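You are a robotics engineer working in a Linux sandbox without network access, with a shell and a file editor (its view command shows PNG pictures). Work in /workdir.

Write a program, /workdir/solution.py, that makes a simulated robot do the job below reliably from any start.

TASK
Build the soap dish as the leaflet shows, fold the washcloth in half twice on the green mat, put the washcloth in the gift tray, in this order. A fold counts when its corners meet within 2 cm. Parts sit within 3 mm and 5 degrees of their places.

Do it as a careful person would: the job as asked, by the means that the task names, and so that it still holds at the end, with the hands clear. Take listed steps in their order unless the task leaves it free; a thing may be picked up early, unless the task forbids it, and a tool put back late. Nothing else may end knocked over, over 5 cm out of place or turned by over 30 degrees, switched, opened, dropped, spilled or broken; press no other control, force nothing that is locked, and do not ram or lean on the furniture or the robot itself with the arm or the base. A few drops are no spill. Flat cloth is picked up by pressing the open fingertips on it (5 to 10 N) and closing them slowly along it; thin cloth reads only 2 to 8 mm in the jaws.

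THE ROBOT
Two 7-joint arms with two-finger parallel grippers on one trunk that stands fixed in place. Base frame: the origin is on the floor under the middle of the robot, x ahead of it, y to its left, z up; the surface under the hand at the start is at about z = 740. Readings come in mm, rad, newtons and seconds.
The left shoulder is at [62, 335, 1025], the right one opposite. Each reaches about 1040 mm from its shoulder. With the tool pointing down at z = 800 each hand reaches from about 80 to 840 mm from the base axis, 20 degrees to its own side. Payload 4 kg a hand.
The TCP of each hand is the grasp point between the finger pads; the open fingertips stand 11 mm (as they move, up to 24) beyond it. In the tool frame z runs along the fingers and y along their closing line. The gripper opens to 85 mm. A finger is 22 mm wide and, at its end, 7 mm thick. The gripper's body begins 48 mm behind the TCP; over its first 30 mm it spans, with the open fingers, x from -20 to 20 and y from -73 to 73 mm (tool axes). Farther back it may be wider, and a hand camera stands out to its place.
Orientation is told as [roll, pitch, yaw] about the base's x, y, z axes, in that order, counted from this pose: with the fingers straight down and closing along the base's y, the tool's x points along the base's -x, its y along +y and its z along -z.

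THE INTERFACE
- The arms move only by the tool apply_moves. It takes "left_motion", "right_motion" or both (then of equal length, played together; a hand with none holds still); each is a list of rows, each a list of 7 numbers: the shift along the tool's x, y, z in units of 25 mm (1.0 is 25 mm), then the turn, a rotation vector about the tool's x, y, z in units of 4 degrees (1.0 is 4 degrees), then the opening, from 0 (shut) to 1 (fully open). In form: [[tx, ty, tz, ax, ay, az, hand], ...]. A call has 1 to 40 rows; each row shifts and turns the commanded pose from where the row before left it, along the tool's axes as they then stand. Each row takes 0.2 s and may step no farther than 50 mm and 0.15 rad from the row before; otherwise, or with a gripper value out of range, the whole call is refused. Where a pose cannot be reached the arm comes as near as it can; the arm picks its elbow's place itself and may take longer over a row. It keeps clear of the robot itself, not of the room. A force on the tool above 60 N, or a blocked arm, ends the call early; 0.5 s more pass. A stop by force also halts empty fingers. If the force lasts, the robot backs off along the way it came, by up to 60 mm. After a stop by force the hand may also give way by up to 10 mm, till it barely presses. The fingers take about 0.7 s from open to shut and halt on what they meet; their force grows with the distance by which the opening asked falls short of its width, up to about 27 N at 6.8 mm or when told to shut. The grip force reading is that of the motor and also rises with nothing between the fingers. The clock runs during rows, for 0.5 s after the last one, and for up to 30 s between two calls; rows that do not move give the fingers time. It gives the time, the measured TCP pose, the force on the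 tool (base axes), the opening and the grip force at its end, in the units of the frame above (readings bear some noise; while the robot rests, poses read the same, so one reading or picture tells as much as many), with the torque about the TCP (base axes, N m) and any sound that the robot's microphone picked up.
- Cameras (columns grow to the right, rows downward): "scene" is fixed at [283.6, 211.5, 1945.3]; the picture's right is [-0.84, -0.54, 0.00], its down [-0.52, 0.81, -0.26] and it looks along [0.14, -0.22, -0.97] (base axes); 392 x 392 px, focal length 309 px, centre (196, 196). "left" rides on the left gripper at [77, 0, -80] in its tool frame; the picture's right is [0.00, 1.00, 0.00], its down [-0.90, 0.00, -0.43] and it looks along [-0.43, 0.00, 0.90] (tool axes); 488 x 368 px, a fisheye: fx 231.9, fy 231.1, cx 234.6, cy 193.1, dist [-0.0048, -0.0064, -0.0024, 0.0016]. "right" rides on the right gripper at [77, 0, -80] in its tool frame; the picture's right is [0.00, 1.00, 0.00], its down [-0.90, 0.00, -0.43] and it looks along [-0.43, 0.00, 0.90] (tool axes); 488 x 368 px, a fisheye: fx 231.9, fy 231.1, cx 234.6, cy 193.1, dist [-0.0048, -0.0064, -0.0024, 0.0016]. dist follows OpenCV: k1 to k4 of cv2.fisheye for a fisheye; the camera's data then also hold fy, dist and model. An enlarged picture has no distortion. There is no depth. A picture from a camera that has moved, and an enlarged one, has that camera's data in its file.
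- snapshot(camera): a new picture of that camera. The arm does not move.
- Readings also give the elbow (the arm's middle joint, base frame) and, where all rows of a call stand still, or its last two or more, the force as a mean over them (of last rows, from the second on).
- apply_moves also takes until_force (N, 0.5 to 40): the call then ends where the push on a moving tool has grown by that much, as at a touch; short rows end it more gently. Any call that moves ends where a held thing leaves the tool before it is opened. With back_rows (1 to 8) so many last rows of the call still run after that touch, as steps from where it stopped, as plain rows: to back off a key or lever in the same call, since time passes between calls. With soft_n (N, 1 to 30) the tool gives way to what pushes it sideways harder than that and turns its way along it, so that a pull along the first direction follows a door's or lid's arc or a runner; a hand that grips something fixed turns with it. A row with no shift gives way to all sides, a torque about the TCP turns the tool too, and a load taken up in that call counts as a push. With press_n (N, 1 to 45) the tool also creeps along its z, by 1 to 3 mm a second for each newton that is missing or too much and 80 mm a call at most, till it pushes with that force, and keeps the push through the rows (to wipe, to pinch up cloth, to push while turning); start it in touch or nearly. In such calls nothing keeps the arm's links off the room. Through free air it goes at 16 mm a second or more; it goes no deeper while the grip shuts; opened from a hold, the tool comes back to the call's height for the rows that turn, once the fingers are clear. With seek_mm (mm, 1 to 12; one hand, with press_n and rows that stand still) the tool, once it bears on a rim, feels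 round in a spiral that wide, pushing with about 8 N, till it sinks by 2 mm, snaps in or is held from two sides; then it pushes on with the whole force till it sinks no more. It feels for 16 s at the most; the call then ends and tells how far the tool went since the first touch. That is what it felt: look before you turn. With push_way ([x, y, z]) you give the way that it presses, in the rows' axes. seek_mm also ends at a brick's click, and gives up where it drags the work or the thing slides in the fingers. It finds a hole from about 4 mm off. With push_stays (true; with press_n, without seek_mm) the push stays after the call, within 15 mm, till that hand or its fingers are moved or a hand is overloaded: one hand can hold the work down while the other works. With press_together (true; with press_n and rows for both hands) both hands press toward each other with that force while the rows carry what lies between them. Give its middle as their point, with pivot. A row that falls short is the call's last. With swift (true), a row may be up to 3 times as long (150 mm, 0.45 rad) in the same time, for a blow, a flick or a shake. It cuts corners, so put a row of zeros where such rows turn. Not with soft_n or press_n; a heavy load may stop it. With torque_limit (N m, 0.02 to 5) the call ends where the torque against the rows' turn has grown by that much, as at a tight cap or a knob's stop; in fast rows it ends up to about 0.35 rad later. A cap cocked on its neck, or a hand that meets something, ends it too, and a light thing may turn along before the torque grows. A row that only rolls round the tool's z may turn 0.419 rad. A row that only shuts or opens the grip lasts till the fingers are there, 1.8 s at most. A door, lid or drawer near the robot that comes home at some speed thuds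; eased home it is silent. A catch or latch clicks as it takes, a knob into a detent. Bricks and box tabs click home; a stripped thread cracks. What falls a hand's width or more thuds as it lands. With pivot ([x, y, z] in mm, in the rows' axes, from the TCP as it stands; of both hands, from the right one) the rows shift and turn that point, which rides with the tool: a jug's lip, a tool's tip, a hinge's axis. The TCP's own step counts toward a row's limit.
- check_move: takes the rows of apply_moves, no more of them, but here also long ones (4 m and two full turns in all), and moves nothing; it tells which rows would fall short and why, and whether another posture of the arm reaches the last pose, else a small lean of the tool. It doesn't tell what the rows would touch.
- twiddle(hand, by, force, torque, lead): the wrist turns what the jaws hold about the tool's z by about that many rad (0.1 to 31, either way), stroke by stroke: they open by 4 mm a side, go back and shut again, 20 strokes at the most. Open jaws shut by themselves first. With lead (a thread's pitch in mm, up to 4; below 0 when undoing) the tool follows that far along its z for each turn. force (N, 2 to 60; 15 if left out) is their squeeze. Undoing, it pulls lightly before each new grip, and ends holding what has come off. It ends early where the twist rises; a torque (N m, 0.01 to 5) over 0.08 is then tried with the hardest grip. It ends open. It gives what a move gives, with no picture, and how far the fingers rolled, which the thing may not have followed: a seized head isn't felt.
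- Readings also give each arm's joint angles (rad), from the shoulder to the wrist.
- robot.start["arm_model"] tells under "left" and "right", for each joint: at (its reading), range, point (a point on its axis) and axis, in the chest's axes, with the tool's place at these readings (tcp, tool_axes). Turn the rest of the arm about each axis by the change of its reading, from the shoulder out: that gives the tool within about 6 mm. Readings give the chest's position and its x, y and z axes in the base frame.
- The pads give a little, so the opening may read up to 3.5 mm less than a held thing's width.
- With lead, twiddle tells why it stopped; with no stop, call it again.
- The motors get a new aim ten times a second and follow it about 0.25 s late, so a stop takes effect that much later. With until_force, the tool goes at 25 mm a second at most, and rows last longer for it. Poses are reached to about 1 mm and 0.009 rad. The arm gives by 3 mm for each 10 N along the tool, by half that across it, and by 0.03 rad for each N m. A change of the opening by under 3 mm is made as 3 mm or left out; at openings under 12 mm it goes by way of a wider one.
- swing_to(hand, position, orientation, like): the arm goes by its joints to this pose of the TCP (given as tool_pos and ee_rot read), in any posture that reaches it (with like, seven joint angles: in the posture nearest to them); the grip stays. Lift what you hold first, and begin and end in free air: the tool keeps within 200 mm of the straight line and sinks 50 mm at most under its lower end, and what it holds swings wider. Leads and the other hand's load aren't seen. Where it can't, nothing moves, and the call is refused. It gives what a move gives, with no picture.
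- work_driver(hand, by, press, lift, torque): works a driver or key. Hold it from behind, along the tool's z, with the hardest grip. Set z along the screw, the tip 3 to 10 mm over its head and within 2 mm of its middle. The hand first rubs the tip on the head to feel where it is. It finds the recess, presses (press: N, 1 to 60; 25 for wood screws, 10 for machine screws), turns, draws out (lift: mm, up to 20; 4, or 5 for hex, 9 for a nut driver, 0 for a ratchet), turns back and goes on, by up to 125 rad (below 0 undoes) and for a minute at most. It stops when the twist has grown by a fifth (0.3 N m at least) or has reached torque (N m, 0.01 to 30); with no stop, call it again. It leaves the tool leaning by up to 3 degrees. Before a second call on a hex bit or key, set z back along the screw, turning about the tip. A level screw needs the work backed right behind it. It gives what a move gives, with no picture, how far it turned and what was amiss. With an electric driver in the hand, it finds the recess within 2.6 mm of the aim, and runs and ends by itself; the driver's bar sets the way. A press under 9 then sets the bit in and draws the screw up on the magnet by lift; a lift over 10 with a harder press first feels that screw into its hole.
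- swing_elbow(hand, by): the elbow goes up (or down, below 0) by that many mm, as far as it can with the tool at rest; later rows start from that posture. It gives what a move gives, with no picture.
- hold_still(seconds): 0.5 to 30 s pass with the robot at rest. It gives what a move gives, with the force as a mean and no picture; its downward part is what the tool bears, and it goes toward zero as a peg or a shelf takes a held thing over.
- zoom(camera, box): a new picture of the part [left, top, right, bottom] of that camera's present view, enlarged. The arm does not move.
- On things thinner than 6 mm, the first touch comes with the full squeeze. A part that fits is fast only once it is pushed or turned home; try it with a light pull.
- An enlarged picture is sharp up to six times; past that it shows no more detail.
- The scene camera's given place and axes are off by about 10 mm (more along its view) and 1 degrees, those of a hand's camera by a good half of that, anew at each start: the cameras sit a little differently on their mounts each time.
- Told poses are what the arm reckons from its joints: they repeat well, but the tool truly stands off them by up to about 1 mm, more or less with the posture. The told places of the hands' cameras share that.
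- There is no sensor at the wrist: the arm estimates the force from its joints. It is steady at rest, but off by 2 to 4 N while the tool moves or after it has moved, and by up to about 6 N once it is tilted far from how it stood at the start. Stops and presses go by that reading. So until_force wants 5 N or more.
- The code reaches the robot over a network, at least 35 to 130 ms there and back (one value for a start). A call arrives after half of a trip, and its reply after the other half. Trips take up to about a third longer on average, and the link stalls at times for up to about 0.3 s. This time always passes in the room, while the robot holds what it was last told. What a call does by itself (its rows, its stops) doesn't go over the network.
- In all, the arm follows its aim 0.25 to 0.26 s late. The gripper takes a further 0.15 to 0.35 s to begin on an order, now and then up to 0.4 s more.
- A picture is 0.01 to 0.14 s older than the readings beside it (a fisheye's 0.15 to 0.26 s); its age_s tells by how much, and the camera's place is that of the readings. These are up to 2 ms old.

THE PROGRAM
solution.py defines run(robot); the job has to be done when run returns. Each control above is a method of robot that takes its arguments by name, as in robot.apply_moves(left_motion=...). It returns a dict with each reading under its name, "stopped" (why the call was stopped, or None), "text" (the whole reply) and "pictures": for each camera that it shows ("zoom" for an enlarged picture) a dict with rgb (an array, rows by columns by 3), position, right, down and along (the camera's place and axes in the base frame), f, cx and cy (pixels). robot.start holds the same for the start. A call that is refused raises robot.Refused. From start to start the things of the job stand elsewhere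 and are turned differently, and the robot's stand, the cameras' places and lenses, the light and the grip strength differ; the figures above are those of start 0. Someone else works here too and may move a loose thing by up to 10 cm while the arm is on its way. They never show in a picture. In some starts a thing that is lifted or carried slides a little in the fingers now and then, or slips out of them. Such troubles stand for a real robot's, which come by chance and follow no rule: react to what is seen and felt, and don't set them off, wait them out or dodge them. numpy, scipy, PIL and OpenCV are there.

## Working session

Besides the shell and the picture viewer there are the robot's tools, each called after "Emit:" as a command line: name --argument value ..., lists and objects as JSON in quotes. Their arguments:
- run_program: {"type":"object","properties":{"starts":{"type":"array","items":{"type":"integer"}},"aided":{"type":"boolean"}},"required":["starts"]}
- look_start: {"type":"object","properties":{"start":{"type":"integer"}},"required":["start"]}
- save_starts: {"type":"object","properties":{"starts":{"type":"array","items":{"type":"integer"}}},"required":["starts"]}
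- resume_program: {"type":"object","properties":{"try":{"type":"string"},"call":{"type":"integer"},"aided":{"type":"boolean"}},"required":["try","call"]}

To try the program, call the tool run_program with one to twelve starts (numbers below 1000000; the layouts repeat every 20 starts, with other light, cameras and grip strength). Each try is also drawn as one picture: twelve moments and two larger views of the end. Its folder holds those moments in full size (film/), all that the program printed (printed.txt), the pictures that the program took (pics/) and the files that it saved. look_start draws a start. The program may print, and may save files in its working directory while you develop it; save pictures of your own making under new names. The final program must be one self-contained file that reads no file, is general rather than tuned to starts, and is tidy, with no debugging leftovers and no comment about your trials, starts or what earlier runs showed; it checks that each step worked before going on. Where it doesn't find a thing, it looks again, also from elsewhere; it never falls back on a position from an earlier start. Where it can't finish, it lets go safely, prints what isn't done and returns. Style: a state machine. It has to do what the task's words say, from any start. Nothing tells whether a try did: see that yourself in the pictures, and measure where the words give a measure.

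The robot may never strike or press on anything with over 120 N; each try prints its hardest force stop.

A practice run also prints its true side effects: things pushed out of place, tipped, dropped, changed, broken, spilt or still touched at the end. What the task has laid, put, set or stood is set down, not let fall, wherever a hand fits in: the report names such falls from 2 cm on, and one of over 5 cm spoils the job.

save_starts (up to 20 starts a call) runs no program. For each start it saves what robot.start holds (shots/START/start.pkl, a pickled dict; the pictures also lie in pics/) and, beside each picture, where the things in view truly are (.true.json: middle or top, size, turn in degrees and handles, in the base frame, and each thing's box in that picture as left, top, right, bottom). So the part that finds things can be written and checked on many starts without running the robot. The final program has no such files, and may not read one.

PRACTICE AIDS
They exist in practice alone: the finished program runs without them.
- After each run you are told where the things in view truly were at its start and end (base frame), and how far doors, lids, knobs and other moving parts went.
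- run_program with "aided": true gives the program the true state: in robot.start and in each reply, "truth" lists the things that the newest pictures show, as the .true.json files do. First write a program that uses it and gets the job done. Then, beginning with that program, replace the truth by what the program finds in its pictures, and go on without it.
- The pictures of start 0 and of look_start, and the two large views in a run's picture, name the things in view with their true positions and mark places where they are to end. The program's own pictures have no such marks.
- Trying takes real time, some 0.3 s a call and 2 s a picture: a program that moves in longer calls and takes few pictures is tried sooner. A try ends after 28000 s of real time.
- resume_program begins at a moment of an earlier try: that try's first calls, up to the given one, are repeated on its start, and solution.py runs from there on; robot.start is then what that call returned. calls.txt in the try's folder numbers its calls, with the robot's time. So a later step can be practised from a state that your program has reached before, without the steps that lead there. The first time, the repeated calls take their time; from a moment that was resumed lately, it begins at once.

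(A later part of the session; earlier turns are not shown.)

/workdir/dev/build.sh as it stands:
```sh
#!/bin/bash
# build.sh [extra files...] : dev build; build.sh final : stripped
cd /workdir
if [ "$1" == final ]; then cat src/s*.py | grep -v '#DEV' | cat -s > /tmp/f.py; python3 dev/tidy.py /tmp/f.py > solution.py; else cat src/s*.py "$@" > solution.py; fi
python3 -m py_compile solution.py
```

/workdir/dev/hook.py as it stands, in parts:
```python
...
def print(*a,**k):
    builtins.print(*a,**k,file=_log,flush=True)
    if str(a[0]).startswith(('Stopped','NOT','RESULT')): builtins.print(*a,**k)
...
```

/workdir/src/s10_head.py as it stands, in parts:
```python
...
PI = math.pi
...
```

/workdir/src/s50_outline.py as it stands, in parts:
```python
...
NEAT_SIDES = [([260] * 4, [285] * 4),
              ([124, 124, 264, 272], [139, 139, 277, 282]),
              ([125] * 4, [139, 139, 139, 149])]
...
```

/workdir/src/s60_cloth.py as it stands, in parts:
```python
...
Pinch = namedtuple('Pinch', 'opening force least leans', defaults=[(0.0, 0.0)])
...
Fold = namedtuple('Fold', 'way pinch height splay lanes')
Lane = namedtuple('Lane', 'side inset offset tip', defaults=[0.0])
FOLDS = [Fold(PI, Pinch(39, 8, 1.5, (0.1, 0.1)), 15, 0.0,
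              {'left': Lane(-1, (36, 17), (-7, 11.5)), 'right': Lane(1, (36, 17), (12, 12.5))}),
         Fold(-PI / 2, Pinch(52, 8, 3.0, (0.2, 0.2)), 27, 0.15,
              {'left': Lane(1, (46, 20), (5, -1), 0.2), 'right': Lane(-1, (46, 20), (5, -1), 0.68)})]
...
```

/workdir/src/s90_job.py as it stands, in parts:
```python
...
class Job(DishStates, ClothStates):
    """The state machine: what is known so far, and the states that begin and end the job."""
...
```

```bash
cd /workdir; cat src/s60_cloth*
```

```text
# ---------------------------------------------------------------- the washcloth

# A pinch presses with force and shuts the fingers from an opening; if they end less than least apart, they have missed.
# In a scoop the hand leans, so that the outer finger stays on the floor while the inner one stands on the cloth;
# leans tells how far at the beginning and at the end.
Pinch = namedtuple('Pinch', 'opening force least leans', defaults=[(0.0, 0.0)])
CORNER_PINCH = Pinch(36, 7, 2.5)
TOP_PINCH = Pinch(28, 6, 1.8)
PACK_PINCH = Pinch(80, 10, 5.5, (0.18, 0.5))
CORNER_INSET = np.array([19.0, 17.0])   # from the edge that is taken, and from the side
FREE_FALL = 42.0                        # how high the fingers let go of a flap that is to spring flat
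PACK_DEPTH = 60.0                       # how far from the corner the inner finger lands
LET_GO = 14.0                           # the opening at which the fingers have let go
SQUEEZED = 2.6                          # the thickness of a layer under a pressing finger

# A fold takes one end of the cloth the given way over to the other end, and lets go of it at a height.
# The hands splay apart to have room. In its lane, on the left side (1) or the right (-1), a hand scoops with its inner
# finger at an inset (from the end, from the side), and sets that point down with an offset (ahead, to the left) from its
# mirror image. The first fold's offsets leave the upper layer short at the end where the second fold pushes it out.
Fold = namedtuple('Fold', 'way pinch height splay lanes')
Lane = namedtuple('Lane', 'side inset offset tip', defaults=[0.0])
FOLDS = [Fold(PI, Pinch(39, 8, 1.5, (0.1, 0.1)), 15, 0.0,
              {'left': Lane(-1, (36, 17), (-7, 11.5)), 'right': Lane(1, (36, 17), (12, 12.5))}),
         Fold(-PI / 2, Pinch(52, 8, 3.0, (0.2, 0.2)), 27, 0.15,
              {'left': Lane(1, (46, 20), (5, -1), 0.2), 'right': Lane(-1, (46, 20), (5, -1), 0.68)})]
ARC = [(0.15, 0.24), (0.4, 0.37), (0.58, 0.36), (1.0, 0.0)]         # a fold's way ahead and up, as shares of its length
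MIDDLES = np.array([[0, 0], [-70, -13], [-70, -88]])                # where each fold leaves the cloth's middle
CORNERS_MEET = 20.0


def tip_pose(tip, z, yaw, pitch=0.0, roll=0.0, width=0.0):
    """The pose that puts the fingertips at this point and height."""
    place = pose(*tip[:2], z, yaw, pitch, roll)
    place[:3] -= tip_depth(width) * tool_axes(place)[:, 2]
    return place


def most_reachable(hand, options):
    """The first of these poses that the hand can reach and rise from; or the one that it comes nearest to."""
    return min(options, key=lambda place: shortfall(hand, place) + shortfall(hand, raised(place, max(MAT + 150 - place[2], 0))))


def leaning(tip, z, yaw, lean):
    """The pose with the shut fingertips at this point and height, pointing off the plumb line by lean."""
    ahead, aside = turned(lean, -yaw)
    return tip_pose(tip, z, yaw, -ahead, aside)


def reaching(hand, tip, z, yaw, lean=(0.0, 0.0)):
    """Like leaning, but it leans on as far as reach needs."""
    extras = sorted(np.arange(-12, 13) * 0.05, key=abs)
    return most_reachable(hand, [leaning(tip, z, yaw, lean + extra * unit(bearing(hand, tip))) for extra in extras])


def opened(place, width, way=None):
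    """The pose that keeps the fingertips at their depth when they open; and, given a way, the hind finger in its place."""
    _, closing, along = tool_axes(place).T
    shift = (tip_depth(0) - tip_depth(width)) * along
    if way is not None:
        shift = shift + closing * math.copysign(width / 2, closing[:2] @ unit(way))
    return place + pose(*shift)


def touching(hand, tip, z, yaw, width):
    """The pose with both open fingertips at this height, pitched as far as reach needs."""
    options = [tip_pose(tip, z, yaw, pitch, 0, width) for pitch in sorted(np.arange(-9, 10) * 0.05, key=abs)]
    return most_reachable(hand, options)


def closing(pinch):
    """The openings of a pinch, row by row."""
    return np.r_[np.linspace(pinch.opening, 0, math.ceil(pinch.opening / 5.2) + 1), 0, 0]


def nipping(hand, tip, z, yaw, pinch):
    """The path on which both fingers close in on a point of the cloth."""
    place = touching(hand, tip, z, yaw, pinch.opening)
    return [(place, width) for width in closing(pinch)]


def scooping(hand, tip, layers, yaw, inward, pinch, aside=0.0):
    """The path on which the inner finger stays on a point of the cloth while the outer one turns up the cloth's end."""
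    def strain(aside):
        return shortfall(hand, leaning(tip, MAT + 20, yaw, turned([pinch.leans[1], aside], inward)))

    path, aside = [], min(aside + np.array(sorted(np.arange(-8, 9) * 0.05, key=abs)), key=strain)
    for width in closing(pinch):
        lean = np.interp(-width, [-pinch.opening, 0], pinch.leans)
        place = reaching(hand, tip, MAT, yaw, turned([lean, aside], inward))
        height = max(abs(tool_axes(place)[2, 1]) * width, layers * SQUEEZED)
        path.append((opened(raised(place, height), width, inward + PI), width))
    return path


def hand_for(point):
    return 'left' if point[1] > -60 else 'right'


class ClothStates:
    """The states that open, fold and pack the washcloth. Each returns the next state."""

    def plan_work(self):
        """Chooses the middle of a square of the mat that is clear of the dish and the tray."""
        taken = max(placed(shape.points, place)[:, 1].max() for shape, place in self.furniture())
        self.work = np.array([max(self.edge + 27, 375) + CLOTH_SIDE / 2, max(taken + CLOTH_SIDE / 2 + 72, 5)])
        self.spot = self.work + [0, 150] if self.spot is None else self.spot
        print('    work', self.work)  #DEV
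        return self.find_cloth

    def view_cloth(self, spot):
        """The cloth's outline as seen from over a spot, or None; and whether that shows all of it."""
        arms, hand = self.arms, hand_for(spot)
        arms.station(hand, within_reach(hand, lookout([max(spot[0] - 30, 350), spot[1]], 345, PI)))
        view = arms.look(hand, [*spot, MAT], 290)
        plan = Plan(view, spot, 300, self.floor(spot) + CLOTH_THICK * 2 ** self.folds)
        patch = cloth_patch(plan, ~self.over_tray(plan.xy, 20) & (plan.xy[..., 0] > self.edge - 5))
        if patch is None:
            return None, False
        outline = Outline(plan, patch)
        hidden = view.behind_fingers(np.column_stack([outline.points, np.full(len(outline.points), MAT)]))
        return outline, plan.seen[plan.grown(patch, 3)].all() and not hidden.any()

    def see_cloth(self):
        """Gets the cloth's whole outline, looking first where it was last and then all over the mat."""
        around = [self.work + offset for offset in ([0, 250], [0, 0], [0, -300], [200, 200], [200, -200])]
        for spot in [self.spot] + around + [self.tray[:2]]:
            for _ in range(3):
                outline, whole = self.view_cloth(spot)
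                if outline is None:
                    break
                spot = outline.middle
                if whole:
                    self.cloth, self.spot = outline, spot
                    return outline
        raise Trouble('the washcloth was not found')

    def find_cloth(self):
        """Looks at the cloth and goes on with what it needs. Only folds that were made here and lie neatly count."""
        checked = 'folds' in self.done
        self.done -= {'folds', 'tray'}
        cloth = self.see_cloth()
        corners, stray = cloth.quad()  #DEV
        sides = length(corners - np.roll(corners, 1, axis=0)) if corners is not None else np.zeros(4)  #DEV
        print('    cloth', self.folds, cloth.folds(self.slack()), cloth.middle.round(), 'area %.3f' % (cloth.area / CLOTH_SIDE ** 2), sides.round(), round(stray, 1))  #DEV
        self.report()  #DEV
        shown = cloth.folds(self.slack())
        if checked and shown is None and self.in_glare(cloth):
            self.done.add('folds')
            return self.check_tray
        neat = shown in range(self.folds + 1)
        self.folds = shown if neat else 0
        if self.folds == 2:
            return self.check_corners
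        if self.room(cloth.points).min() < 3 or cloth.area < 0.32 * CLOTH_SIDE ** 2:
            return self.shake_out
        return self.fold if neat else self.open_out

    def in_glare(self, cloth):
        """Whether the cloth lies in the white tray, where glare hides a part of its folded square and nothing juts out."""
        within = self.over_tray(cloth.points, -3).all() and tight_box(cloth.points)[2] < NEAT_SIDES[2][1][-1] + 3
        return within and cloth.area < 0.245 * CLOTH_SIDE ** 2

    def slack(self):
        """By how much the limits on neatness have been widened, since the cloth has needed many tries."""
        return max(self.visits['find_cloth'] - 12, 0) / 7

    def room(self, points):
        """How far points lie from the dish and from the tray."""
        return np.minimum(*(outside(points, place, place[5], shape.half) for shape, place in self.furniture()))

    def furniture(self):
        return [Part(FRAME, self.frame), Part(TRAY, self.tray)]

    def floor(self, point):
        return TRAY_FLOOR if self.over_tray(point) else MAT

    def slide(self, turn, pivot, goal):
        """Turns the cloth about a pivot and brings that to a goal, by pressing the open fingers on its middle."""
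        arms, start = self.arms, self.cloth.middle
        end = goal + turned(start - pivot, turn)
        hand = hand_for(start)
        yaw = wrist_yaw(hand, start, turn / 2) - turn / 2
        first = touching(hand, start, MAT, yaw, 68)
        arms.travel(hand, raised(first, 70), width=68, rest=1)
        arms.go(hand, first, step=5, until_force=6)
        last = touching(hand, end, MAT, yaw + turn, 68)
        arms.go(hand, raised(last, arms.place(hand)[2] - first[2]), step=15, press_n=5)
        arms.go(hand, raised(last, 90))
        self.spot, self.open_end = end, turned(self.open_end, turn)
        return self.find_cloth

    def pinch(self, paths, pinch):
        """Pinches up the cloth with each hand on its path, unless it has been moved. Tells whether all of them hold it."""
        arms, places = self.arms, {hand: path[0][0] for hand, path in paths.items()}
        arms.move({hand: [raised(places[hand], 110), raised(places[hand], 55)] if hand in places else [PARKED[hand]] * 2
                   for hand in HANDS}, width=pinch.opening, rest=2)
        if any(length(arms.place(hand) - raised(place, 55)) > 8 for hand, place in places.items()):
            return False
        if not all(self.cloth.agrees(arms.look(hand, raised(place, -20), 110), place) for hand, place in places.items()):
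            return False
        arms.move({hand: [raised(place, 12)] for hand, place in places.items()}, step=15, until_force=12)
        for hand, place in places.items():
            arms.go(hand, raised(place, -12), step=5, until_force=6)
        print('    touch', [((arms.place(hand) - places[hand])[2].round(1), arms.reading[hand + '_contact_force'][2]) for hand in places])  #DEV
        above = {hand: arms.place(hand)[2] - place[2] for hand, place in places.items()}
        if any(pinch.leans) and any(above[hand] > 6 + 11 * abs(tool_axes(places[hand])[2, 0]) for hand in places):
            return False
        arms.play({hand: [(raised(place, above[hand]), width) for place, width in path[1:]] for hand, path in paths.items()},
                  press_n=pinch.force)
        print('    pinch', [((arms.place(hand) - paths[hand][-1][0])[2].round(1), arms.reading[hand + '_contact_force'][2], arms.width(hand)) for hand in places])  #DEV
        arms.move({hand: [raised(arms.place(hand), 25)] for hand in places}, step=8)
        print('    lifted', [arms.width(hand) for hand in places])  #DEV
        return self.holds_cloth(places, pinch)

    def holds_cloth(self, hands, pinch):
        return all(self.arms.width(hand) > pinch.least for hand in hands)

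    def release(self, hands, opening=60, way=None):
        """Opens the fingers and draws them up and back. Given a way, they give room that way to what springs out."""
        arms = self.arms
        shift = pose(0, 0, 0) if way is None else pose(*opening / 2 * unit(way), 0)
        shares = np.r_[np.linspace(0.2, 1, 7), 1, 1]
        arms.play({hand: [(arms.place(hand) + share * shift, max(share * opening, arms.asked[hand])) for share in shares]
                   for hand in hands})
        back = {hand: pose(*-40 * unit(bearing(hand, arms.place(hand))), 110) for hand in hands}
        arms.move({hand: [raised(arms.place(hand), 30), arms.place(hand) + back[hand]] for hand in hands}, step=30)
        return self.find_cloth

    def unclasp(self, hands, way, opening, room):
        """Opens each hand so that the flap in it falls the given way, and draws it up."""
        arms, paths = self.arms, {}
        widths = np.r_[LET_GO, LET_GO, np.linspace(LET_GO, opening, 11), opening, opening]
        for hand in hands:
            place = arms.place(hand) - pose(*LET_GO / 2 * unit(way), 0)
            dip = -tool_axes(place)[:2, 2] @ unit(way)
            paths[hand] = [(raised(opened(place, width, way), max(dip * width - room, 0)), width) for width in widths]
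        arms.play(paths)
        self.film('open', hands)  #DEV
        arms.move({hand: [raised(arms.place(hand), 100)] for hand in hands}, step=25)
        return self.find_cloth

    def shake_out(self):
        """Lifts the cloth by the top layer at one corner, so that it falls open, and trails it onto the mat."""
        arms, cloth, hand = self.arms, self.cloth, hand_for(self.cloth.middle)
        self.folds = 0
        options = [(cloth.middle, 0.0, -1.0)]
        pinch = TOP_PINCH._replace(opening=min(TOP_PINCH.opening + 6 * len(self.tried_tips), 46))
        options += [(corner.point + (pinch.opening + 4) * unit(corner.inward), corner.inward, corner.grade)
                    for corner in cloth.corners]

        def merit(option):
            tip, inward, grade = option
            rim = abs(outside(tip, self.tray, self.tray[5], TRAY.half))
            room = min(rim, outside(tip, self.frame, self.frame[5], FRAME.half), tip[0] - self.edge, 30)
            reach = shortfall(hand, touching(hand, tip, MAT, PI, 0))
            tries = sum(length(tip - old) < 20 for old in self.tried_tips)
            return grade + (room - reach) / 10 - 2 * unit(inward) @ self.open_end - tries

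        tip, inward, _ = max(options, key=merit)
        self.tried_tips.append(tip)
        yaw = wrist_yaw(hand, tip, inward + PI / 2)
        if self.pinch({hand: nipping(hand, tip, self.floor(tip) + 3 * CLOTH_THICK, yaw, pinch)}, pinch):
            goal, top = self.work - [0, 110], MAT + math.sqrt(2) * CLOTH_SIDE + 30
            back = goal + [0, 330 if hand == 'left' else 120]
            route = [(tip, top), (back, top), (back, top - 80), (goal, MAT + FREE_FALL)]
            arms.go(hand, *[reaching(hand, point, z, yaw) for point, z in route], step=25)
            self.spot, self.open_end, self.tried_tips = self.work, np.zeros(2), []
            self.openings, self.last_area = 0, None
        return self.release([hand])

    def open_out(self):
        """Takes the cloth by the corners of its near or far edge, lets it hang and lays it out."""
        edges = [edge for edge in self.cloth.edges() if edge[0] > 0.1]
        if not edges or self.openings >= 4:
            return self.shake_out

        stalled = self.last_area and abs(self.cloth.area / self.last_area - 1) < 0.15
        preferred = self.open_end * (3 if stalled else 0 if self.last_area else 1)

        def merit(edge):
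            facing = unit(heading(edge[2].point - edge[1].point) - PI / 2)
            return edge[0] * (3 + abs(facing[0]) + facing @ preferred)

        grade, first, second = max(edges, key=merit)
        facing, middle = heading(second.point - first.point) - PI / 2, (first.point + second.point) / 2
        way = 0.0 if math.cos(facing) > -0.3 else PI
        turn = wrap(way - facing)
        depth = ((middle - self.cloth.points) @ unit(facing)).max()
        goal = self.work + unit(way) * min(depth, CLOTH_SIDE) / 2
        paths, lanes = {}, {}
        for side, corner in ((-1, first), (1, second)):
            hand = 'left' if side * math.cos(way) > 0 else 'right'
            outward = corner.inward + side * 0.75 * PI
            tip = corner.point - turned(CORNER_INSET * [1, side], outward)
            yaw = wrist_yaw(hand, tip, outward + PI / 2 + wrap(way - outward) / 2) - wrap(way - outward) / 2
            paths[hand] = nipping(hand, tip, MAT + CLOTH_THICK, yaw, CORNER_PINCH)
            lanes[hand] = side * (CLOTH_SIDE / 2 - CORNER_INSET[1] - 4), yaw + wrap(way - outward)
        print('    edge %.2f' % grade, round(way), round(turn, 2), (goal - middle).round())  #DEV
        if abs(turn) > 0.8 or length(goal - middle) > 130 or any(shortfall(hand, paths[hand][0][0]) for hand in HANDS):
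            self.openings += 0.5
            return self.slide(turn, middle, goal)
        self.openings += 1
        if self.pinch(paths, CORNER_PINCH):
            self.lay_out(lanes, way)
        return self.release(HANDS, 70, way)

    def lay_out(self, lanes, way):
        """Lifts the cloth till it hangs free, and trails it this way over the work square.
        lanes gives each hand's place to the left of the middle, and its yaw.
        """
        arms, ahead, across = self.arms, unit(way), unit(way + PI / 2)
        hang = CLOTH_SIDE - CORNER_INSET[0] - CORNER_PINCH.opening / 2 + 10
        start = np.mean([arms.place(hand)[:2] for hand in HANDS], axis=0)
        goal = self.work + ahead * (hang - CLOTH_SIDE / 2 - 20) - [5, 0]
        back = goal - ahead * (hang + 80)
        route = [(start + 0.3 * (back - start), 0.45 * hang, 0.9), (start + 0.7 * (back - start), hang + 25, 1),
                 (back, hang + 25, 1), (back + ahead * 90, hang - 20, 1), (goal - ahead * 30, FREE_FALL, 1), (goal, FREE_FALL, 1)]
        routes = {hand: [reaching(hand, point + across * aside * spread, MAT + z, yaw) for point, z, spread in route]
                  for hand, (aside, yaw) in lanes.items()}
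        arms.move({hand: poses[:3] for hand, poses in routes.items()}, step=25)
        print('    hanging', [arms.width(hand) for hand in lanes])  #DEV
        arms.move({hand: poses[3:] for hand, poses in routes.items()}, step=20)
        print('    laid', [arms.width(hand) for hand in lanes])  #DEV
        self.spot, self.open_end, self.last_area = self.work, -ahead, self.cloth.area

    def fold(self):
        """Takes one end of the cloth, carries it over in an arc and sets it down on the other end."""
        arms, fold, (corners, _) = self.arms, FOLDS[self.folds], self.cloth.quad()
        first = np.argmin(turned(corners, -fold.way) @ [1, 1])
        back_right, front_right, front_left, back_left = np.roll(corners, -first, axis=0)
        way = heading(front_right + front_left - back_right - back_left)
        home, turn = self.work + MIDDLES[self.folds], wrap(fold.way - way)
        print('    lies', (corners.mean(0) - home).round(), round(turn, 2))  #DEV
        if length(corners.mean(0) - home) > 35 or abs(turn) > 0.25:
            return self.slide(turn, corners.mean(0), home)
        paths, arcs = {}, {}
        for hand, (side, inset, offset, tip) in fold.lanes.items():
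            start, end = (back_left, front_left) if side > 0 else (back_right, front_right)
            start = start + turned(np.multiply(inset, [1, -side]), way)
            span = end + turned(np.multiply(inset, [-1, -side]) + offset, way) - start
            yaw = wrist_yaw(hand, start, way - side * PI / 2, 2 * PI if fold.splay else PI)
            paths[hand] = scooping(hand, start, 2 ** self.folds, yaw, way, fold.pinch, -side * fold.splay)
            lean = tool_axes(paths[hand][-1][0])[:2, 2]
            arcs[hand] = [reaching(hand, start + ahead * span, MAT + fold.height + up * length(span), yaw,
                                   lean - ahead * tip * unit(way)) for ahead, up in ARC]
        if not self.pinch(paths, fold.pinch):
            self.release(paths)
            return self.survey
        self.film('pinched', paths)  #DEV
        arms.move(arcs, step=20, rest=1)
        self.film('down', paths)  #DEV
        self.folds, self.open_end = self.folds + 1, unit(way - PI / 4)
        self.openings, self.last_area = 0, None
        self.spot = self.work + MIDDLES[self.folds]
        return self.unclasp(HANDS, way, 72, 9)

    def check_corners(self):
        """Measures how far the four corners lie apart. The inner layers make the outline, the top layer's end
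        shows from the side, and the bottom layer is as much longer as the top one is shorter.
        """
        arms, (corners, _) = self.arms, self.cloth.quad()
        corner, hem_end, _, fold_end = np.roll(corners, -np.argmax(corners @ self.open_end), axis=0)
        out, along = unit(heading(corner - fold_end)), unit(heading(corner - hem_end))
        spot = corner + 80 * out - 20 * along
        hand, point = hand_for(spot), np.r_[corner, self.floor(corner) + HEM_HEIGHT]
        arms.station(hand, within_reach(hand, lookout([max(spot[0], 370), spot[1]], 270, PI)))
        print('    corner')  #DEV
        top = hem_depth(arms.look(hand, point - [*20 * (out + along), 0], 70), point, out, along)
        gap = max(top, 2 * length(corner - fold_end) - OUTER_SPAN - top)
        print('    gap %.1f top %.1f' % (gap, top))  #DEV
        if gap > CORNERS_MEET - 2 + self.slack():
            return self.shake_out
        if gap < CORNERS_MEET:
            self.done.add('folds')
        return self.check_tray

    def check_tray(self):
        """Finds the tray anew and sees whether the folded cloth lies within it."""
        self.tray = self.locate(TRAY, self.tray)
        print('    in tray', outside(self.cloth.points, self.tray, self.tray[5], TRAY.half).max().round())  #DEV
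        if self.over_tray(self.cloth.points, -3).all():
            self.done.add('tray')
            return self.inspect_dish
        return self.shake_out if self.over_tray(self.cloth.points, 20).any() else self.pack

    def tray_pose(self, way, yaw, ahead, height):
        """The right tool's pose with its tips this far ahead of the cloth's place in the tray and this high over its floor.
        That place leaves room for the fingers at the end of the way.
        """
        middle = placed(np.r_[-np.sign(unit(way - self.tray[5])) * [28, 15], 0], self.tray)[:2]
        return reaching('right', middle + ahead * unit(way), TRAY_FLOOR + height, yaw, -PACK_PINCH.leans[1] * unit(way))

    def pack(self):
        """Scoops up the cloth by the corner where its layers end, and trails it along a diagonal into the tray."""
        arms, (corners, _) = self.arms, self.cloth.quad()
        corner = corners[np.argmax(corners @ self.open_end)]
        way, half = heading(corner - corners.mean(0)), length(corner - corners.mean(0))
        out, lead, hang = unit(way), half - PACK_DEPTH, 2 * half - PACK_DEPTH
        inner = corner - PACK_DEPTH * out
        if self.room(corner + 25 * out) < 20 or abs(wrap(way + 0.75 * PI)) > 0.6:
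            return self.slide(wrap(-0.75 * PI - way), corners.mean(0), self.work + MIDDLES[2] + [15, 25])
        turn = min(wrap(self.tray[5] + np.arange(1, 8, 2) * PI / 4 - way), key=lambda turn: abs(turn) + shortfall(
            'right', pose(*self.tray[:2] + (lead + PACK_PINCH.leans[1] * HAND_LENGTH) * unit(way + turn), MAT + 120)) / 30)
        yaw = wrist_yaw('right', inner, way + PI / 2 + turn / 2) - turn / 2
        print('    turn', round(turn, 2))  #DEV
        if not self.pinch({'right': scooping('right', inner, 4, yaw, way + PI, PACK_PINCH)}, PACK_PINCH):
            self.release(['right'])
            return self.survey
        self.film('pinched', ['right'])  #DEV
        start, way, yaw = arms.place('right'), way + turn, yaw + turn
        lift = [start + pose(*-out * back * hang, up) for back, up in ((0.3, 0.55 * hang), (0.6, hang + 20), (0.6, hang + 50))]
        arms.go('right', *lift, self.tray_pose(way, yaw, lead - hang, hang + 80), step=20, rest=2)
        self.film('hang', ['right'])  #DEV
        if not self.holds_cloth(['right'], TOP_PINCH):
            return self.release(['right'])
        sighted = TRAY.find(arms.look('right', self.tray, 300), self.tray[5])
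        print('    tray now', [(place - self.tray)[:2].round() for place in sighted])  #DEV
        self.tray = sighted[0] if sighted else self.tray
        route = [(lead - hang, hang + 80), (lead - hang + 5, hang + 5), (lead - hang + 55, hang - 30), (lead - 15, 45), (lead, 27)]
        route = [self.tray_pose(way, yaw, *point) for point in route]
        arms.go('right', *route, step=15)
        self.film('down', ['right'])  #DEV
        self.spot, self.open_end = self.tray[:2], unit(way)
        return self.unclasp(['right'], way, 84, 22)
```

```bash
cd /workdir; cat dev/hook.py dev/e4.py dev/e11.py dev/fs.py
```

```text
import builtins
_log=open('log.txt','w')
def print(*a,**k):
    builtins.print(*a,**k,file=_log,flush=True)
    if str(a[0]).startswith(('Stopped','NOT','RESULT')): builtins.print(*a,**k)
np.set_printoptions(precision=2,suppress=True,linewidth=200)
import pickle,os
_meta=[]
_look=Arms.look
def _wrapped(self,hand,*a,**k):
    v=_look(self,hand,*a,**k)
    _meta.append(dict(hand=hand,mount=self.mount[hand].copy(),gains=self.gains[hand].copy(),tool=v.tool,width=v.width,truth=self.truth,t=self.reading['t']))
    pickle.dump(_meta,open('meta.pkl','wb')); print('      [view %d]'%(len(_meta)-1))
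    return v
Arms.look=_wrapped

def _dish_result(job):
    T=[]
    for h,c in (('right',job.frame),):
        job.arms.travel('right',lookout(c,250,PI),rest=1); job.arms.look('right',c,200); T=job.arms.truth or []
    fr=[t for t in T if 'frame' in t['name']]
    if not fr: return
    f=pose(*fr[0]['centre'][:2],MAT,math.radians(fr[0]['yaw'])); o=[]
    for t in T:
        if t['name']=='wooden slat' or 'soap bar' in t['name']:
            l=(np.array(t['centre'])-f[:3])@axes_of(f); o.append((round(l[0]),round(l[1]),round(l[2]),t['tilt'],round(wrap(t['yaw']-fr[0]['yaw'],90))))
    print('RESULT',[x for x in sorted(o) if not (abs(x[1])<=1 and x[2]==19 and x[3]==0)],len(o),{k[:9]:v for k,v in job.visits.items() if v>1})

def _truth(job):
    for t in job.arms.truth or []:
        if t['name']=='washcloth': return t
def _spread(C): return length(C[:,None]-C[None]).max()
def _report(self):
    t=_truth(self); o=self.cloth; n=self.nrep=getattr(self,'nrep',-1)+1
    im=np.ascontiguousarray(o.plan.rgb[::-1,::-1,::-1].clip(0,255).astype(np.uint8)); N=len(im)-1
    px=lambda p: tuple(N-int(v) for v in ((p[:2]-o.plan.origin)/o.plan.grain)[::-1])
    s=''
    if t:
        C=np.array(t['own_corners'])
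        for k in C: cv2.circle(im,px(k),2,(0,255,255),-1)
        D=length(C[:,None]-C[None]); pairs=min(((0,1,2,3),(0,3,1,2)),key=lambda p:D[p[0],p[1]]+D[p[2],p[3]])
        if self.folds==1: s=' '.join(str((C[a]-C[b]).round().astype(int)) for a,b in (pairs[:2],pairs[2:]))
        if self.folds>=2: s='spread %.0f/%.0f '%(_spread(C),_spread(C[:,:2]))+str((C-[*C[:,:2].mean(0),MAT]).round().astype(int).tolist())
        if self.folds==0: s='sides '+str([round(D[i,(i+1)%4]) for i in range(4)])
        print('    TRUE open',t['lies_open'],s); self.last=getattr(self,'last','')+(' |'+s[:26 if self.folds==1 else 12] if self.folds else '')
    x,y=px(o.middle); x=min(max(x,180),N-180); y=min(max(y,180),N-180)
    im=im[y-180:y+180,x-180:x+180].copy(); cv2.putText(im,s[:44].replace(' ',',').replace(',,',','),(2,14),0,0.5,(0,255,255))
    cv2.imwrite('c%d.png'%n,im)
FILM=False
def _film(self,tag='',hands=HANDS):
    print('   ',tag,[self.arms.width(h) for h in hands])
    if FILM: _tc(self,tag); _snap(self.arms,hands)
Job.report=_report; Job.film=_film

_frames=[]
def _snap(arms,hands=HANDS):
    for h in hands:
        p=arms.place(h); tip=p[:3]+tool_axes(p)[:,2]*28
        v=_look(arms,h,tip,55); _frames.append((h,cv2.resize(v.rgb[...,::-1].clip(0,255).astype(np.uint8),(200,200),interpolation=cv2.INTER_AREA)))
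    rows=[[f for k,f in _frames if k==h] for h in HANDS]; n=max(map(len,rows))
    cv2.imwrite('snap.png',np.vstack([np.hstack(r+[np.zeros((200,200,3),np.uint8)]*(n-len(r))) for r in rows]))
def _resume(robot,src,cls=None):
    j=(cls or Job)(robot); meta=pickle.load(open('/workdir/runs/'+src+'/meta.pkl','rb'))
    for m in meta: j.arms.mount[m['hand']]=m['mount']; j.arms.gains[m['hand']]=m['gains']
    T={t['name']:t for m in meta[::-1] for t in m['truth'] or [] if 'centre' in t}
    for k,n in (('frame','soap dish frame'),('tray','gift tray')): setattr(j,k,pose(*T[n]['centre'][:2],MAT,math.radians(T[n]['yaw'])))
    j.edge=[t for m in meta for t in m['truth'] or [] if t['name']=='green mat'][0]['top'][0]-363
    for h in HANDS:
        if j.arms.width(h)<30: j.arms.asked[h]=0
    j.plan_work(); j.spot=j.work; print('plan_work'); return j
def _tc(job,tag):
    r=job.arms.robot.snapshot(camera='scene'); t=[t for t in r.get('truth') or [] if t['name']=='washcloth']
    if not t:
        r=job.arms.robot.snapshot(camera='left'); t=[t for t in r.get('truth') or [] if t['name']=='washcloth']
    C=np.array(t[0]['own_corners']) if t else np.zeros((4,3))
    print('   ',tag,(C-[0,0,MAT]).round().astype(int).tolist(),[job.arms.width(h) for h in HANDS],'spread %.0f'%_spread(C[:,:2]))
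def _side(job,hand,az,dist=150,h=60):
    """side picture from azimuth az"""
    a=job.arms; c=job.cloth.middle; yaw=wrist_yaw(hand,c,az+PI,2*PI)
    p=pose(*(c+dist*unit(az)),MAT+h+60,yaw,-0.3); p[:3]-=tool_axes(p)@CAMERA
    a.travel(hand,p,width=85,rest=1); v=_look(a,hand,[*c,MAT+10],95); _frames.append((hand,cv2.resize(v.rgb[...,::-1].clip(0,255).astype(np.uint8),(200,200),interpolation=cv2.INTER_AREA)))
    job.nside=getattr(job,'nside',-1)+1; cv2.imwrite('side%d.png'%job.nside,v.rgb[...,::-1].clip(0,255).astype(np.uint8))
def run(robot):
    j=Job(robot); j.run(j.get_ready); j.run(j.leave)
    print('RESULT',sorted(j.done),{k[:9]:v for k,v in j.visits.items() if v>1 and k not in ('inspect_dish','find_parts','inspect_soap')},round(j.arms.reading['t']),getattr(j,'last',''))

def F2(opening,inset,leans,height=27,force=8,tips=(0.2,0.68),off=5):
    return Fold(-PI/2,Pinch(opening,force,3.0,leans),height,0.15,{'left':Lane(1,(inset,20),(off,-1),tips[0]),'right':Lane(-1,(inset,20),(off,-1),tips[1])})
VAR=[F2(52,46,(0.2,0.5),tips=(0.5,0.98)),F2(40,34,(0.25,0.25)),F2(66,60,(0.16,0.16)),F2(80,70,(0.14,0.4),tips=(0.4,0.88)),F2(52,46,(0.2,0.2),height=45,off=0),F2(52,46,(0.2,0.2),force=4.5)]
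def run(robot):
    k=int(os.environ.get('X',0)) if False else None
    j=Job(robot); j.empty=[]
    def inspect_dish():
        j.plan_work(); k=PICK[int(round(j.edge/50)),int(round(j.tray[1]/25))] if False else None
        return j.plan_work
    key=int(abs(robot.start['left_tool_pos'][0]*10+robot.start['right_tool_pos'][1]*10))
    tr=[t for t in robot.start['truth'] if t['name']=='gift tray'][0]; c=tr.get('centre') or tr['top']
    k=min(TRAYS,key=lambda q:abs(q[0]-c[0])+abs(q[1]-c[1]))[2]; FOLDS[1]=VAR[k]; print('    variant',k)
    j.inspect_dish=inspect_dish; j.check_corners=lambda:None; j.check_corners.__name__='end'
    sh=j.shake_out
    def shake_out(): return None if j.visits.get('fold',0)>=2 else sh()
    oo=j.open_out
    def open_out(): return None if j.visits.get('fold',0)>=2 else oo()
    j.shake_out=shake_out; j.open_out=open_out
    j.run(j.get_ready); print('RESULT',k,getattr(j,'last',''))
TRAYS=[(634.0, -307.0, 0), (632.0, -412.0, 1), (617.0, -254.0, 2), (649.0, -310.0, 3), (589.0, -304.0, 4), (649.0, -269.0, 5), (574.0, -305.0, 0), (604.0, -417.0, 1), (569.0, -312.0, 2), (585.0, -361.0, 3), (556.0, -300.0, 4), (530.0, -407.0, 5)]
"""fs.py RUN : per start fold statistics from truth; +x toward robot, +y right"""
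import sys,glob,pickle,re,numpy as np
M=np.array([-1,-1,1]); f=lambda v:','.join(str(int(round(x))) for x in v)
for run in sys.argv[1:]:
 for d in sorted(glob.glob(f'/workdir/runs/{run}_start*'),key=lambda d:int(d.split('start')[-1])):
    meta=pickle.load(open(d+'/meta.pkl','rb')); var=''; out=d.split('start')[-1]+':'; pk=-1; w=''
    for l in open(d+'/log.txt'):
        if '[view' in l: last=int(l.split()[1][:-1])
        if 'variant' in l: var=l.split()[1]
        if l.startswith('pack '): var='P'
        if l.startswith('fold '): var=''
        if l.startswith('    gap'): out+=' g'+l.split()[1]+'/'+l.split()[3]
        if l.startswith('shake_out'): out+=' SH'
        if l.startswith('open_out'): out+=' o'
        if l.startswith('    down') or l.startswith('    hang '): w=l.split('[')[1].strip(']\n').replace(', ','/')
        if l.startswith('    cloth '):
            k=int(l.split()[1]); sh=l.split()[2]; C=np.array([t for t in meta[last]['truth'] if t['name']=='washcloth'][0]['own_corners'])*M
            if k==0:
                if sh=='0': idx=[np.argmax(C[:,:2]@x) for x in ([1,1],[-1,1],[-1,-1],[1,-1])]; C0=C[idx]
                continue
            C=C[idx]; sp=np.linalg.norm(C[:,None,:2]-C[None,:,:2],axis=-1).max()
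            if k==1: out+=f'\n   o{idx[0]}{idx[1]} F1 R {f((C[1]-C[0])[:2])} L {f((C[2]-C[3])[:2])} sl {f((C-C0)[[0,3],0])}'; B=C
            else: out+=(f' | ' if var=='' else '\n        P ')+f'w{w} a {f((C[1]-C[0])[:2])} 41 {f(C[3]-C[0])} b {f((C[2]-C[3])[:2])} T{np.linalg.norm((C[1]+C[2]-C[0]-C[3])[:2]):.0f}'+(f' sl {f((C[0]-B[0])[:2])}' if var!='P' else '')+f' S{sp:.0f}'
            if sh=='None': out+=' X'+l[l.rindex('['):].strip().replace('. ',' ').replace('.]',']')
    print(out.replace(':\n  ',':'))
```

```bash
cd /workdir; ls runs | tail -12; ls runs/066* | head; python3 dev/fs.py 066; python3 -c "import pyflakes" ; python3 -c "import pycodestyle"; python3 -c "import black"; nproc
```

```text
066_start140
066_start141
066_start142
066_start143
066_start146
066_start148
066_start149
066_start152
066_start153
066_start154
066_start155
066_start158
runs/066_start140:
c0.png
c1.png
c2.png
c3.png
c4.png
calls.txt
film
film.png
log.txt
140: o o
   o03 F1 R 0,11 L 0,12 sl 15,-6 | w4.8/2.7 a 0,10 41 -4,-43,16 b -1,19 T29 sl 6,11 S53 X[133 157 128 142] 7.8 SH
141: o o
   o03 F1 R 5,7 L 0,7 sl 13,-8 | w11.5/10.7 a 5,7 41 5,-10,29 b -2,19 T26 sl 1,2 S19
142: o o
   o03 F1 R 5,7 L 5,8 sl 19,-9 | w4.0/3.6 a 6,7 41 -105,-95,34 b 110,90 T151 sl 3,1 S151
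143: o o
   o03 F1 R 2,8 L 3,8 sl 17,-7 X[133 272 126 269] 3.6 o o o o o SH o
   o30 F1 R -4,12 L 3,14 sl 13,-11 | w8.8/7.7 a -2,11 41 -5,-9,19 b -4,15 T27 sl 4,3 S20
146: o o
   o03 F1 R 1,11 L 3,11 sl 15,-6 | w8.0/5.2 a 1,10 41 3,-27,20 b -4,16 T26 sl 0,15 S37
148: o o
   o03 F1 R 3,9 L 1,8 sl 12,-6 | w6.9/6.3 a 4,10 41 0,-6,28 b -1,16 T26 sl 1,3 S16
149: o o
   o03 F1 R -3,6 L 3,9 sl 16,-5 | w7.1/12.5 a -1,7 41 -2,-8,28 b -3,16 T23 sl 0,0 S16
152: o o o
   o03 F1 R 1,7 L -2,8 sl 14,-3 | w12.0/11.2 a 2,7 41 3,-12,25 b -1,15 T22 sl 0,6 S19
153: o o o
   o03 F1 R -1,6 L -1,9 sl 13,-7 | w4.0/2.9 a 0,6 41 -5,-50,19 b -1,27 T33 sl 4,14 S56 X[131 158 129 143] 4.3 SH
154: o o
   o03 F1 R 1,10 L 2,9 sl 14,-8 | w4.8/3.7 a 3,10 41 5,-14,22 b 1,19 T29 sl -1,0 S24
155: o o
   o03 F1 R -1,8 L 4,11 sl 15,-9 | w7.5/7.5 a 0,8 41 0,-4,17 b 0,15 T23 sl 2,3 S15
158: o o
   o03 F1 R 1,9 L 0,9 sl 15,-8
   o03 F1 R 1,9 L 0,9 sl 15,-8
   o03 F1 R 1,9 L 0,9 sl 15,-8
   o03 F1 R 1,9 L 0,9 sl 15,-8 | w6.8/6.0 a 2,9 41 -5,-23,15 b 1,13 T22 sl 5,9 S33 X[131 146 132 140] 4.4 SH
2Traceback (most recent call last):
  File "<string>", line 1, in <module>
    import pyflakes
ModuleNotFoundError: No module named 'pyflakes'
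Traceback (most recent call last):
  File "<string>", line 1, in <module>
    import pycodestyle
ModuleNotFoundError: No module named 'pycodestyle'
Traceback (most recent call last):
  File "<string>", line 1, in <module>
    import black
ModuleNotFoundError: No module named 'black'
```

```bash
cd /workdir; python3 dev/fs.py 062; ls runs/062_start1* | head -40; cat runs/062_start101/printed.txt | head -30
```

```text
87: o o
   o03 F1 R 1,11 L 4,10 sl 16,-9 | w8.0/6.7 a 1,12 41 -3,0,28 b 4,10 T23 sl 2,3 S13 g14.4/14.4
        P w12.8 a 1,7 41 3,1,27 b -1,8 T15 S9 X[ 73 102  35  95] 31.5
104: o o
   o03 F1 R -6,10 L 3,12 sl 20,-10 | w7.7/9.6 a -6,11 41 -4,-10,27 b 0,12 T24 sl 1,7 S21 g18.6/18.6 SH o o
   o12 F1 R -7,14 L 7,17 sl 14,-16
   o12 F1 R -7,14 L 6,16 sl 14,-13
   o12 F1 R -7,14 L 6,16 sl 14,-11
   o12 F1 R -7,14 L 6,15 sl 14,-9
   o12 F1 R -7,14 L 6,15 sl 14,-8 | w12.8/3.8 a -7,13 41 -6,-22,25 b -1,22 T36 sl -3,16 S35 g34.7/34.7 SH o o o
   o30 F1 R -7,11 L 4,12 sl 12,-10
112: o o
   o03 F1 R 0,11 L 2,10 sl 15,-7 | w8.1/6.7 a 0,11 41 -3,-1,26 b 0,8 T19 sl 2,4 S12 g15.7/15.7
        P w9.6 a -1,11 41 3,8,27 b -3,5 T16 S13 g12.3/8.0
113: o o
   o03 F1 R 1,6 L 6,7 sl 15,-10 | w7.0/7.7 a 2,7 41 -4,-7,28 b 4,13 T21 sl 0,2 S15 g25.4/25.4 SH o o
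   o21 F1 R -8,9 L -11,7 sl 14,-4 | w12.8/7.0 a -5,10 41 -3,-3,29 b -9,8 T23 sl 1,5 S13 g32.4/32.4 SH o o o o o SH o o o o o SH o
   o03 F1 R -4,10 L -1,12 sl 12,-6 | w11.5/12.8 a -3,11 41 -2,-6,28 b -3,11 T23 sl 0,4 S17 g25.6/25.6 SH o o o
   o03 F1 R 1,9 L 1,11 sl 12,-5 | w13.1/7.0 a 2,9 41 0,-3,29 b 0,9 T18 sl 1,5 S12 g13.6/13.6
        P w13.1/7.0 a 2,9 41 0,-3,29 b 0,9 T18 S12 g13.4/13.4
        P w11.2 a 0,10 41 5,6,30 b -3,5 T15 S11 X[113 117 115 114] 30.3
117: o o
   o03 F1 R 1,10 L 4,11 sl 19,-8 | w8.1/6.5 a 1,10 41 -2,-2,26 b 5,9 T20 sl 2,4 S12 g12.0/11.9
        P w9.6 a 0,12 41 4,3,26 b 0,9 T21 S13 g15.2/15.2
118: o o
   o03 F1 R 3,8 L 3,8 sl 18,-9 | w12.4/12.0 a 4,9 41 1,-7,28 b 1,11 T21 sl 0,5 S16 g15.7/15.7
        P w9.6 a 2,12 41 10,-1,26 b -3,11 T23 S15 g17.2/17.2
120: o o
   o03 F1 R 2,8 L 1,10 sl 13,-5 | w10.9/7.7 a 1,9 41 2,-8,28 b -2,14 T23 sl 0,6 S17 g14.7/14.7
        P w8.8 a 9,19 41 18,8,27 b -5,13 T32 S25 g23.8/23.8 SH o o
   o12 F1 R -3,11 L 7,10 sl 17,-7 | w12.1/7.7 a -1,11 41 -6,1,30 b 2,10 T21 sl 1,4 S12 g17.9/8.7
        P w8.8 a 0,14 41 5,11,27 b -2,5 T19 S16 g15.3/10.4
121: o o
   o03 F1 R 1,11 L 3,11 sl 16,-9 | w9.6/6.8 a 2,11 41 -1,-3,27 b 0,9 T20 sl 1,4 S14 g14.5/10.4
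        P w10.0 a 4,12 41 8,3,27 b 1,7 T20 S13 g16.9/11.2
122: o o
   o03 F1 R 1,11 L 2,8 sl 14,-6 | w8.2/9.6 a 2,10 41 0,-5,26 b 2,14 T24 sl 0,5 S15 g13.2/13.2
        P w8.9 a 2,16 41 9,4,26 b -2,11 T27 S17 g22.5/16.4 SH o SH o SH o
   o01 F1 R -8,8 L -4,10 sl 13,-5 | w11.2/6.9 a -5,10 41 1,-2,25 b -7,9 T22 sl 1,5 S13 g12.5/11.8
        P w9.2 a 0,14 41 8,4,22 b -4,11 T25 S16 g14.0/14.0
123: o o
   o03 F1 R -2,10 L 0,10 sl 14,-6 | w8.2/6.8 a 0,10 41 0,-2,27 b -2,11 T21 sl 0,4 S12 g11.9/11.9
        P w9.5 a 1,10 41 6,3,27 b -3,8 T18 S11 g14.7/14.7
125: o o
   o03 F1 R 1,10 L 5,10 sl 14,-9 | w8.2/6.6 a 1,11 41 -4,-1,26 b 3,13 T24 sl 2,2 S13 g14.4/14.4
        P w11.3 a 1,9 41 2,2,28 b 0,10 T19 S12 g19.4/19.4 SH o o o o
   o01 F1 R -10,13 L 0,16 sl 9,-4 | w7.0/7.0 a -7,15 41 -3,-1,32 b -4,10 T27 sl 3,4 S17 g14.4/14.4
        P w10.9 a -3,20 41 7,6,26 b -3,9 T30 S20 g16.9/15.2
130: o o
   o03 F1 R -2,8 L -2,10 sl 16,-4 | w10.8/7.5 a -2,9 41 -4,-5,27 b -1,8 T17 sl 2,4 S14 g12.4/12.4
        P w9.3 a -3,12 41 2,7,29 b -2,6 T19 S13 g14.0/9.7
runs/062_start104:
c0.png
c1.png
c10.png
c11.png
c12.png
c13.png
c14.png
c15.png
c16.png
c17.png
c18.png
c2.png
c3.png
c4.png
c5.png
c6.png
c7.png
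c8.png
c9.png
calls.txt
film
film.png
log.txt
meta.pkl
pics
printed.txt
solution.py

runs/062_start112:
c0.png
c1.png
c2.png
c3.png
c4.png
c5.png
calls.txt
film
film.png
log.txtcat: runs/062_start101/printed.txt: No such file or directory
```

```bash
cd /workdir; cp -r src src_bak_1935; sed -i 's/(\[124, 124, 264, 272\], \[139, 139, 277, 282\])/([124, 124, 263, 268], [139, 139, 277, 282])/' src/s50_outline.py; grep -n "124, 124" src/s50_outline.py
cat > dev/e12.py <<'E'

def F2(opening,inset,leans,height=27,force=8,tips=(0.2,0.68),off=5):
    return Fold(-PI/2,Pinch(opening,force,3.0,leans),height,0.15,{'left':Lane(1,(inset,20),(off,-1),tips[0]),'right':Lane(-1,(inset,20),(off,-1),tips[1])})
VAR=[F2(66,60,(0.16,0.16),off=8),F2(61,55,(0.17,0.17),off=7),F2(71,65,(0.15,0.15),off=9)]
def run(robot):
    START=int(os.getcwd().split('start')[-1]); k=START%len(VAR); FOLDS[1]=VAR[k]; print('    variant',k)
    j=Job(robot); j.empty=[]
    def inspect_dish(): return j.plan_work
    j.inspect_dish=inspect_dish
    cc=j.check_corners
    def check_corners():
        cc(); return None if 'pack' in j.visits else j.pack
    j.check_corners=check_corners
    sh=j.shake_out
    def shake_out(): return None if j.visits.get('fold',0)>=2 else sh()
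    oo=j.open_out
    def open_out(): return None if j.visits.get('fold',0)>=2 else oo()
    j.shake_out=shake_out; j.open_out=open_out
    j.run(j.get_ready); print('RESULT',k,getattr(j,'last',''))
E
python3 - <<'E'
s=open('/workdir/dev/fs.py').read()
s=s.replace("+f' S{sp:.0f}'","+f' z {f(C[:,2]-C[0,2]+0)} z0 {C[0,2]-740:.0f} S{sp:.0f} D{np.linalg.norm(C[:,None]-C[None],axis=-1).max():.0f}'")
open('/workdir/dev/fs.py','w').write(s)
E
python3 dev/fs.py 062 | head -8; bash dev/build.sh dev/hook.py dev/e12.py; grep -n "getcwd" dev/*.py | head
```

```text
10:              ([124, 124, 263, 268], [139, 139, 277, 282]),
87: o o
   o03 F1 R 1,11 L 4,10 sl 16,-9 | w8.0/6.7 a 1,12 41 -3,0,28 b 4,10 T23 sl 2,3 z 0,5,11,28 z0 3 S13 D28 g14.4/14.4
        P w12.8 a 1,7 41 3,1,27 b -1,8 T15 z 0,3,8,27 z0 8 S9 D27 X[ 73 102  35  95] 31.5
104: o o
   o03 F1 R -6,10 L 3,12 sl 20,-10 | w7.7/9.6 a -6,11 41 -4,-10,27 b 0,12 T24 sl 1,7 z 0,6,12,27 z0 5 S21 D30 g18.6/18.6 SH o o
   o12 F1 R -7,14 L 7,17 sl 14,-16
   o12 F1 R -7,14 L 6,16 sl 14,-13
   o12 F1 R -7,14 L 6,16 sl 14,-11
dev/c2.py:1:START=int(os.getcwd().split('start')[-1])
dev/e12.py:6:    START=int(os.getcwd().split('start')[-1]); k=START%len(VAR); FOLDS[1]=VAR[k]; print('    variant',k)
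dev/e6.py:1:START=int(os.getcwd().split('start')[-1])
dev/p1.py:1:START=int(os.getcwd().split('start')[-1])
dev/p2.py:1:START=int(os.getcwd().split('start')[-1])
dev/r2.py:11:    j=_resume(robot,'024_start2',Test); print(os.getcwd()); j.run(j.find_cloth)
dev/t5.py:1:START=int(os.getcwd().split('start')[-1])
```

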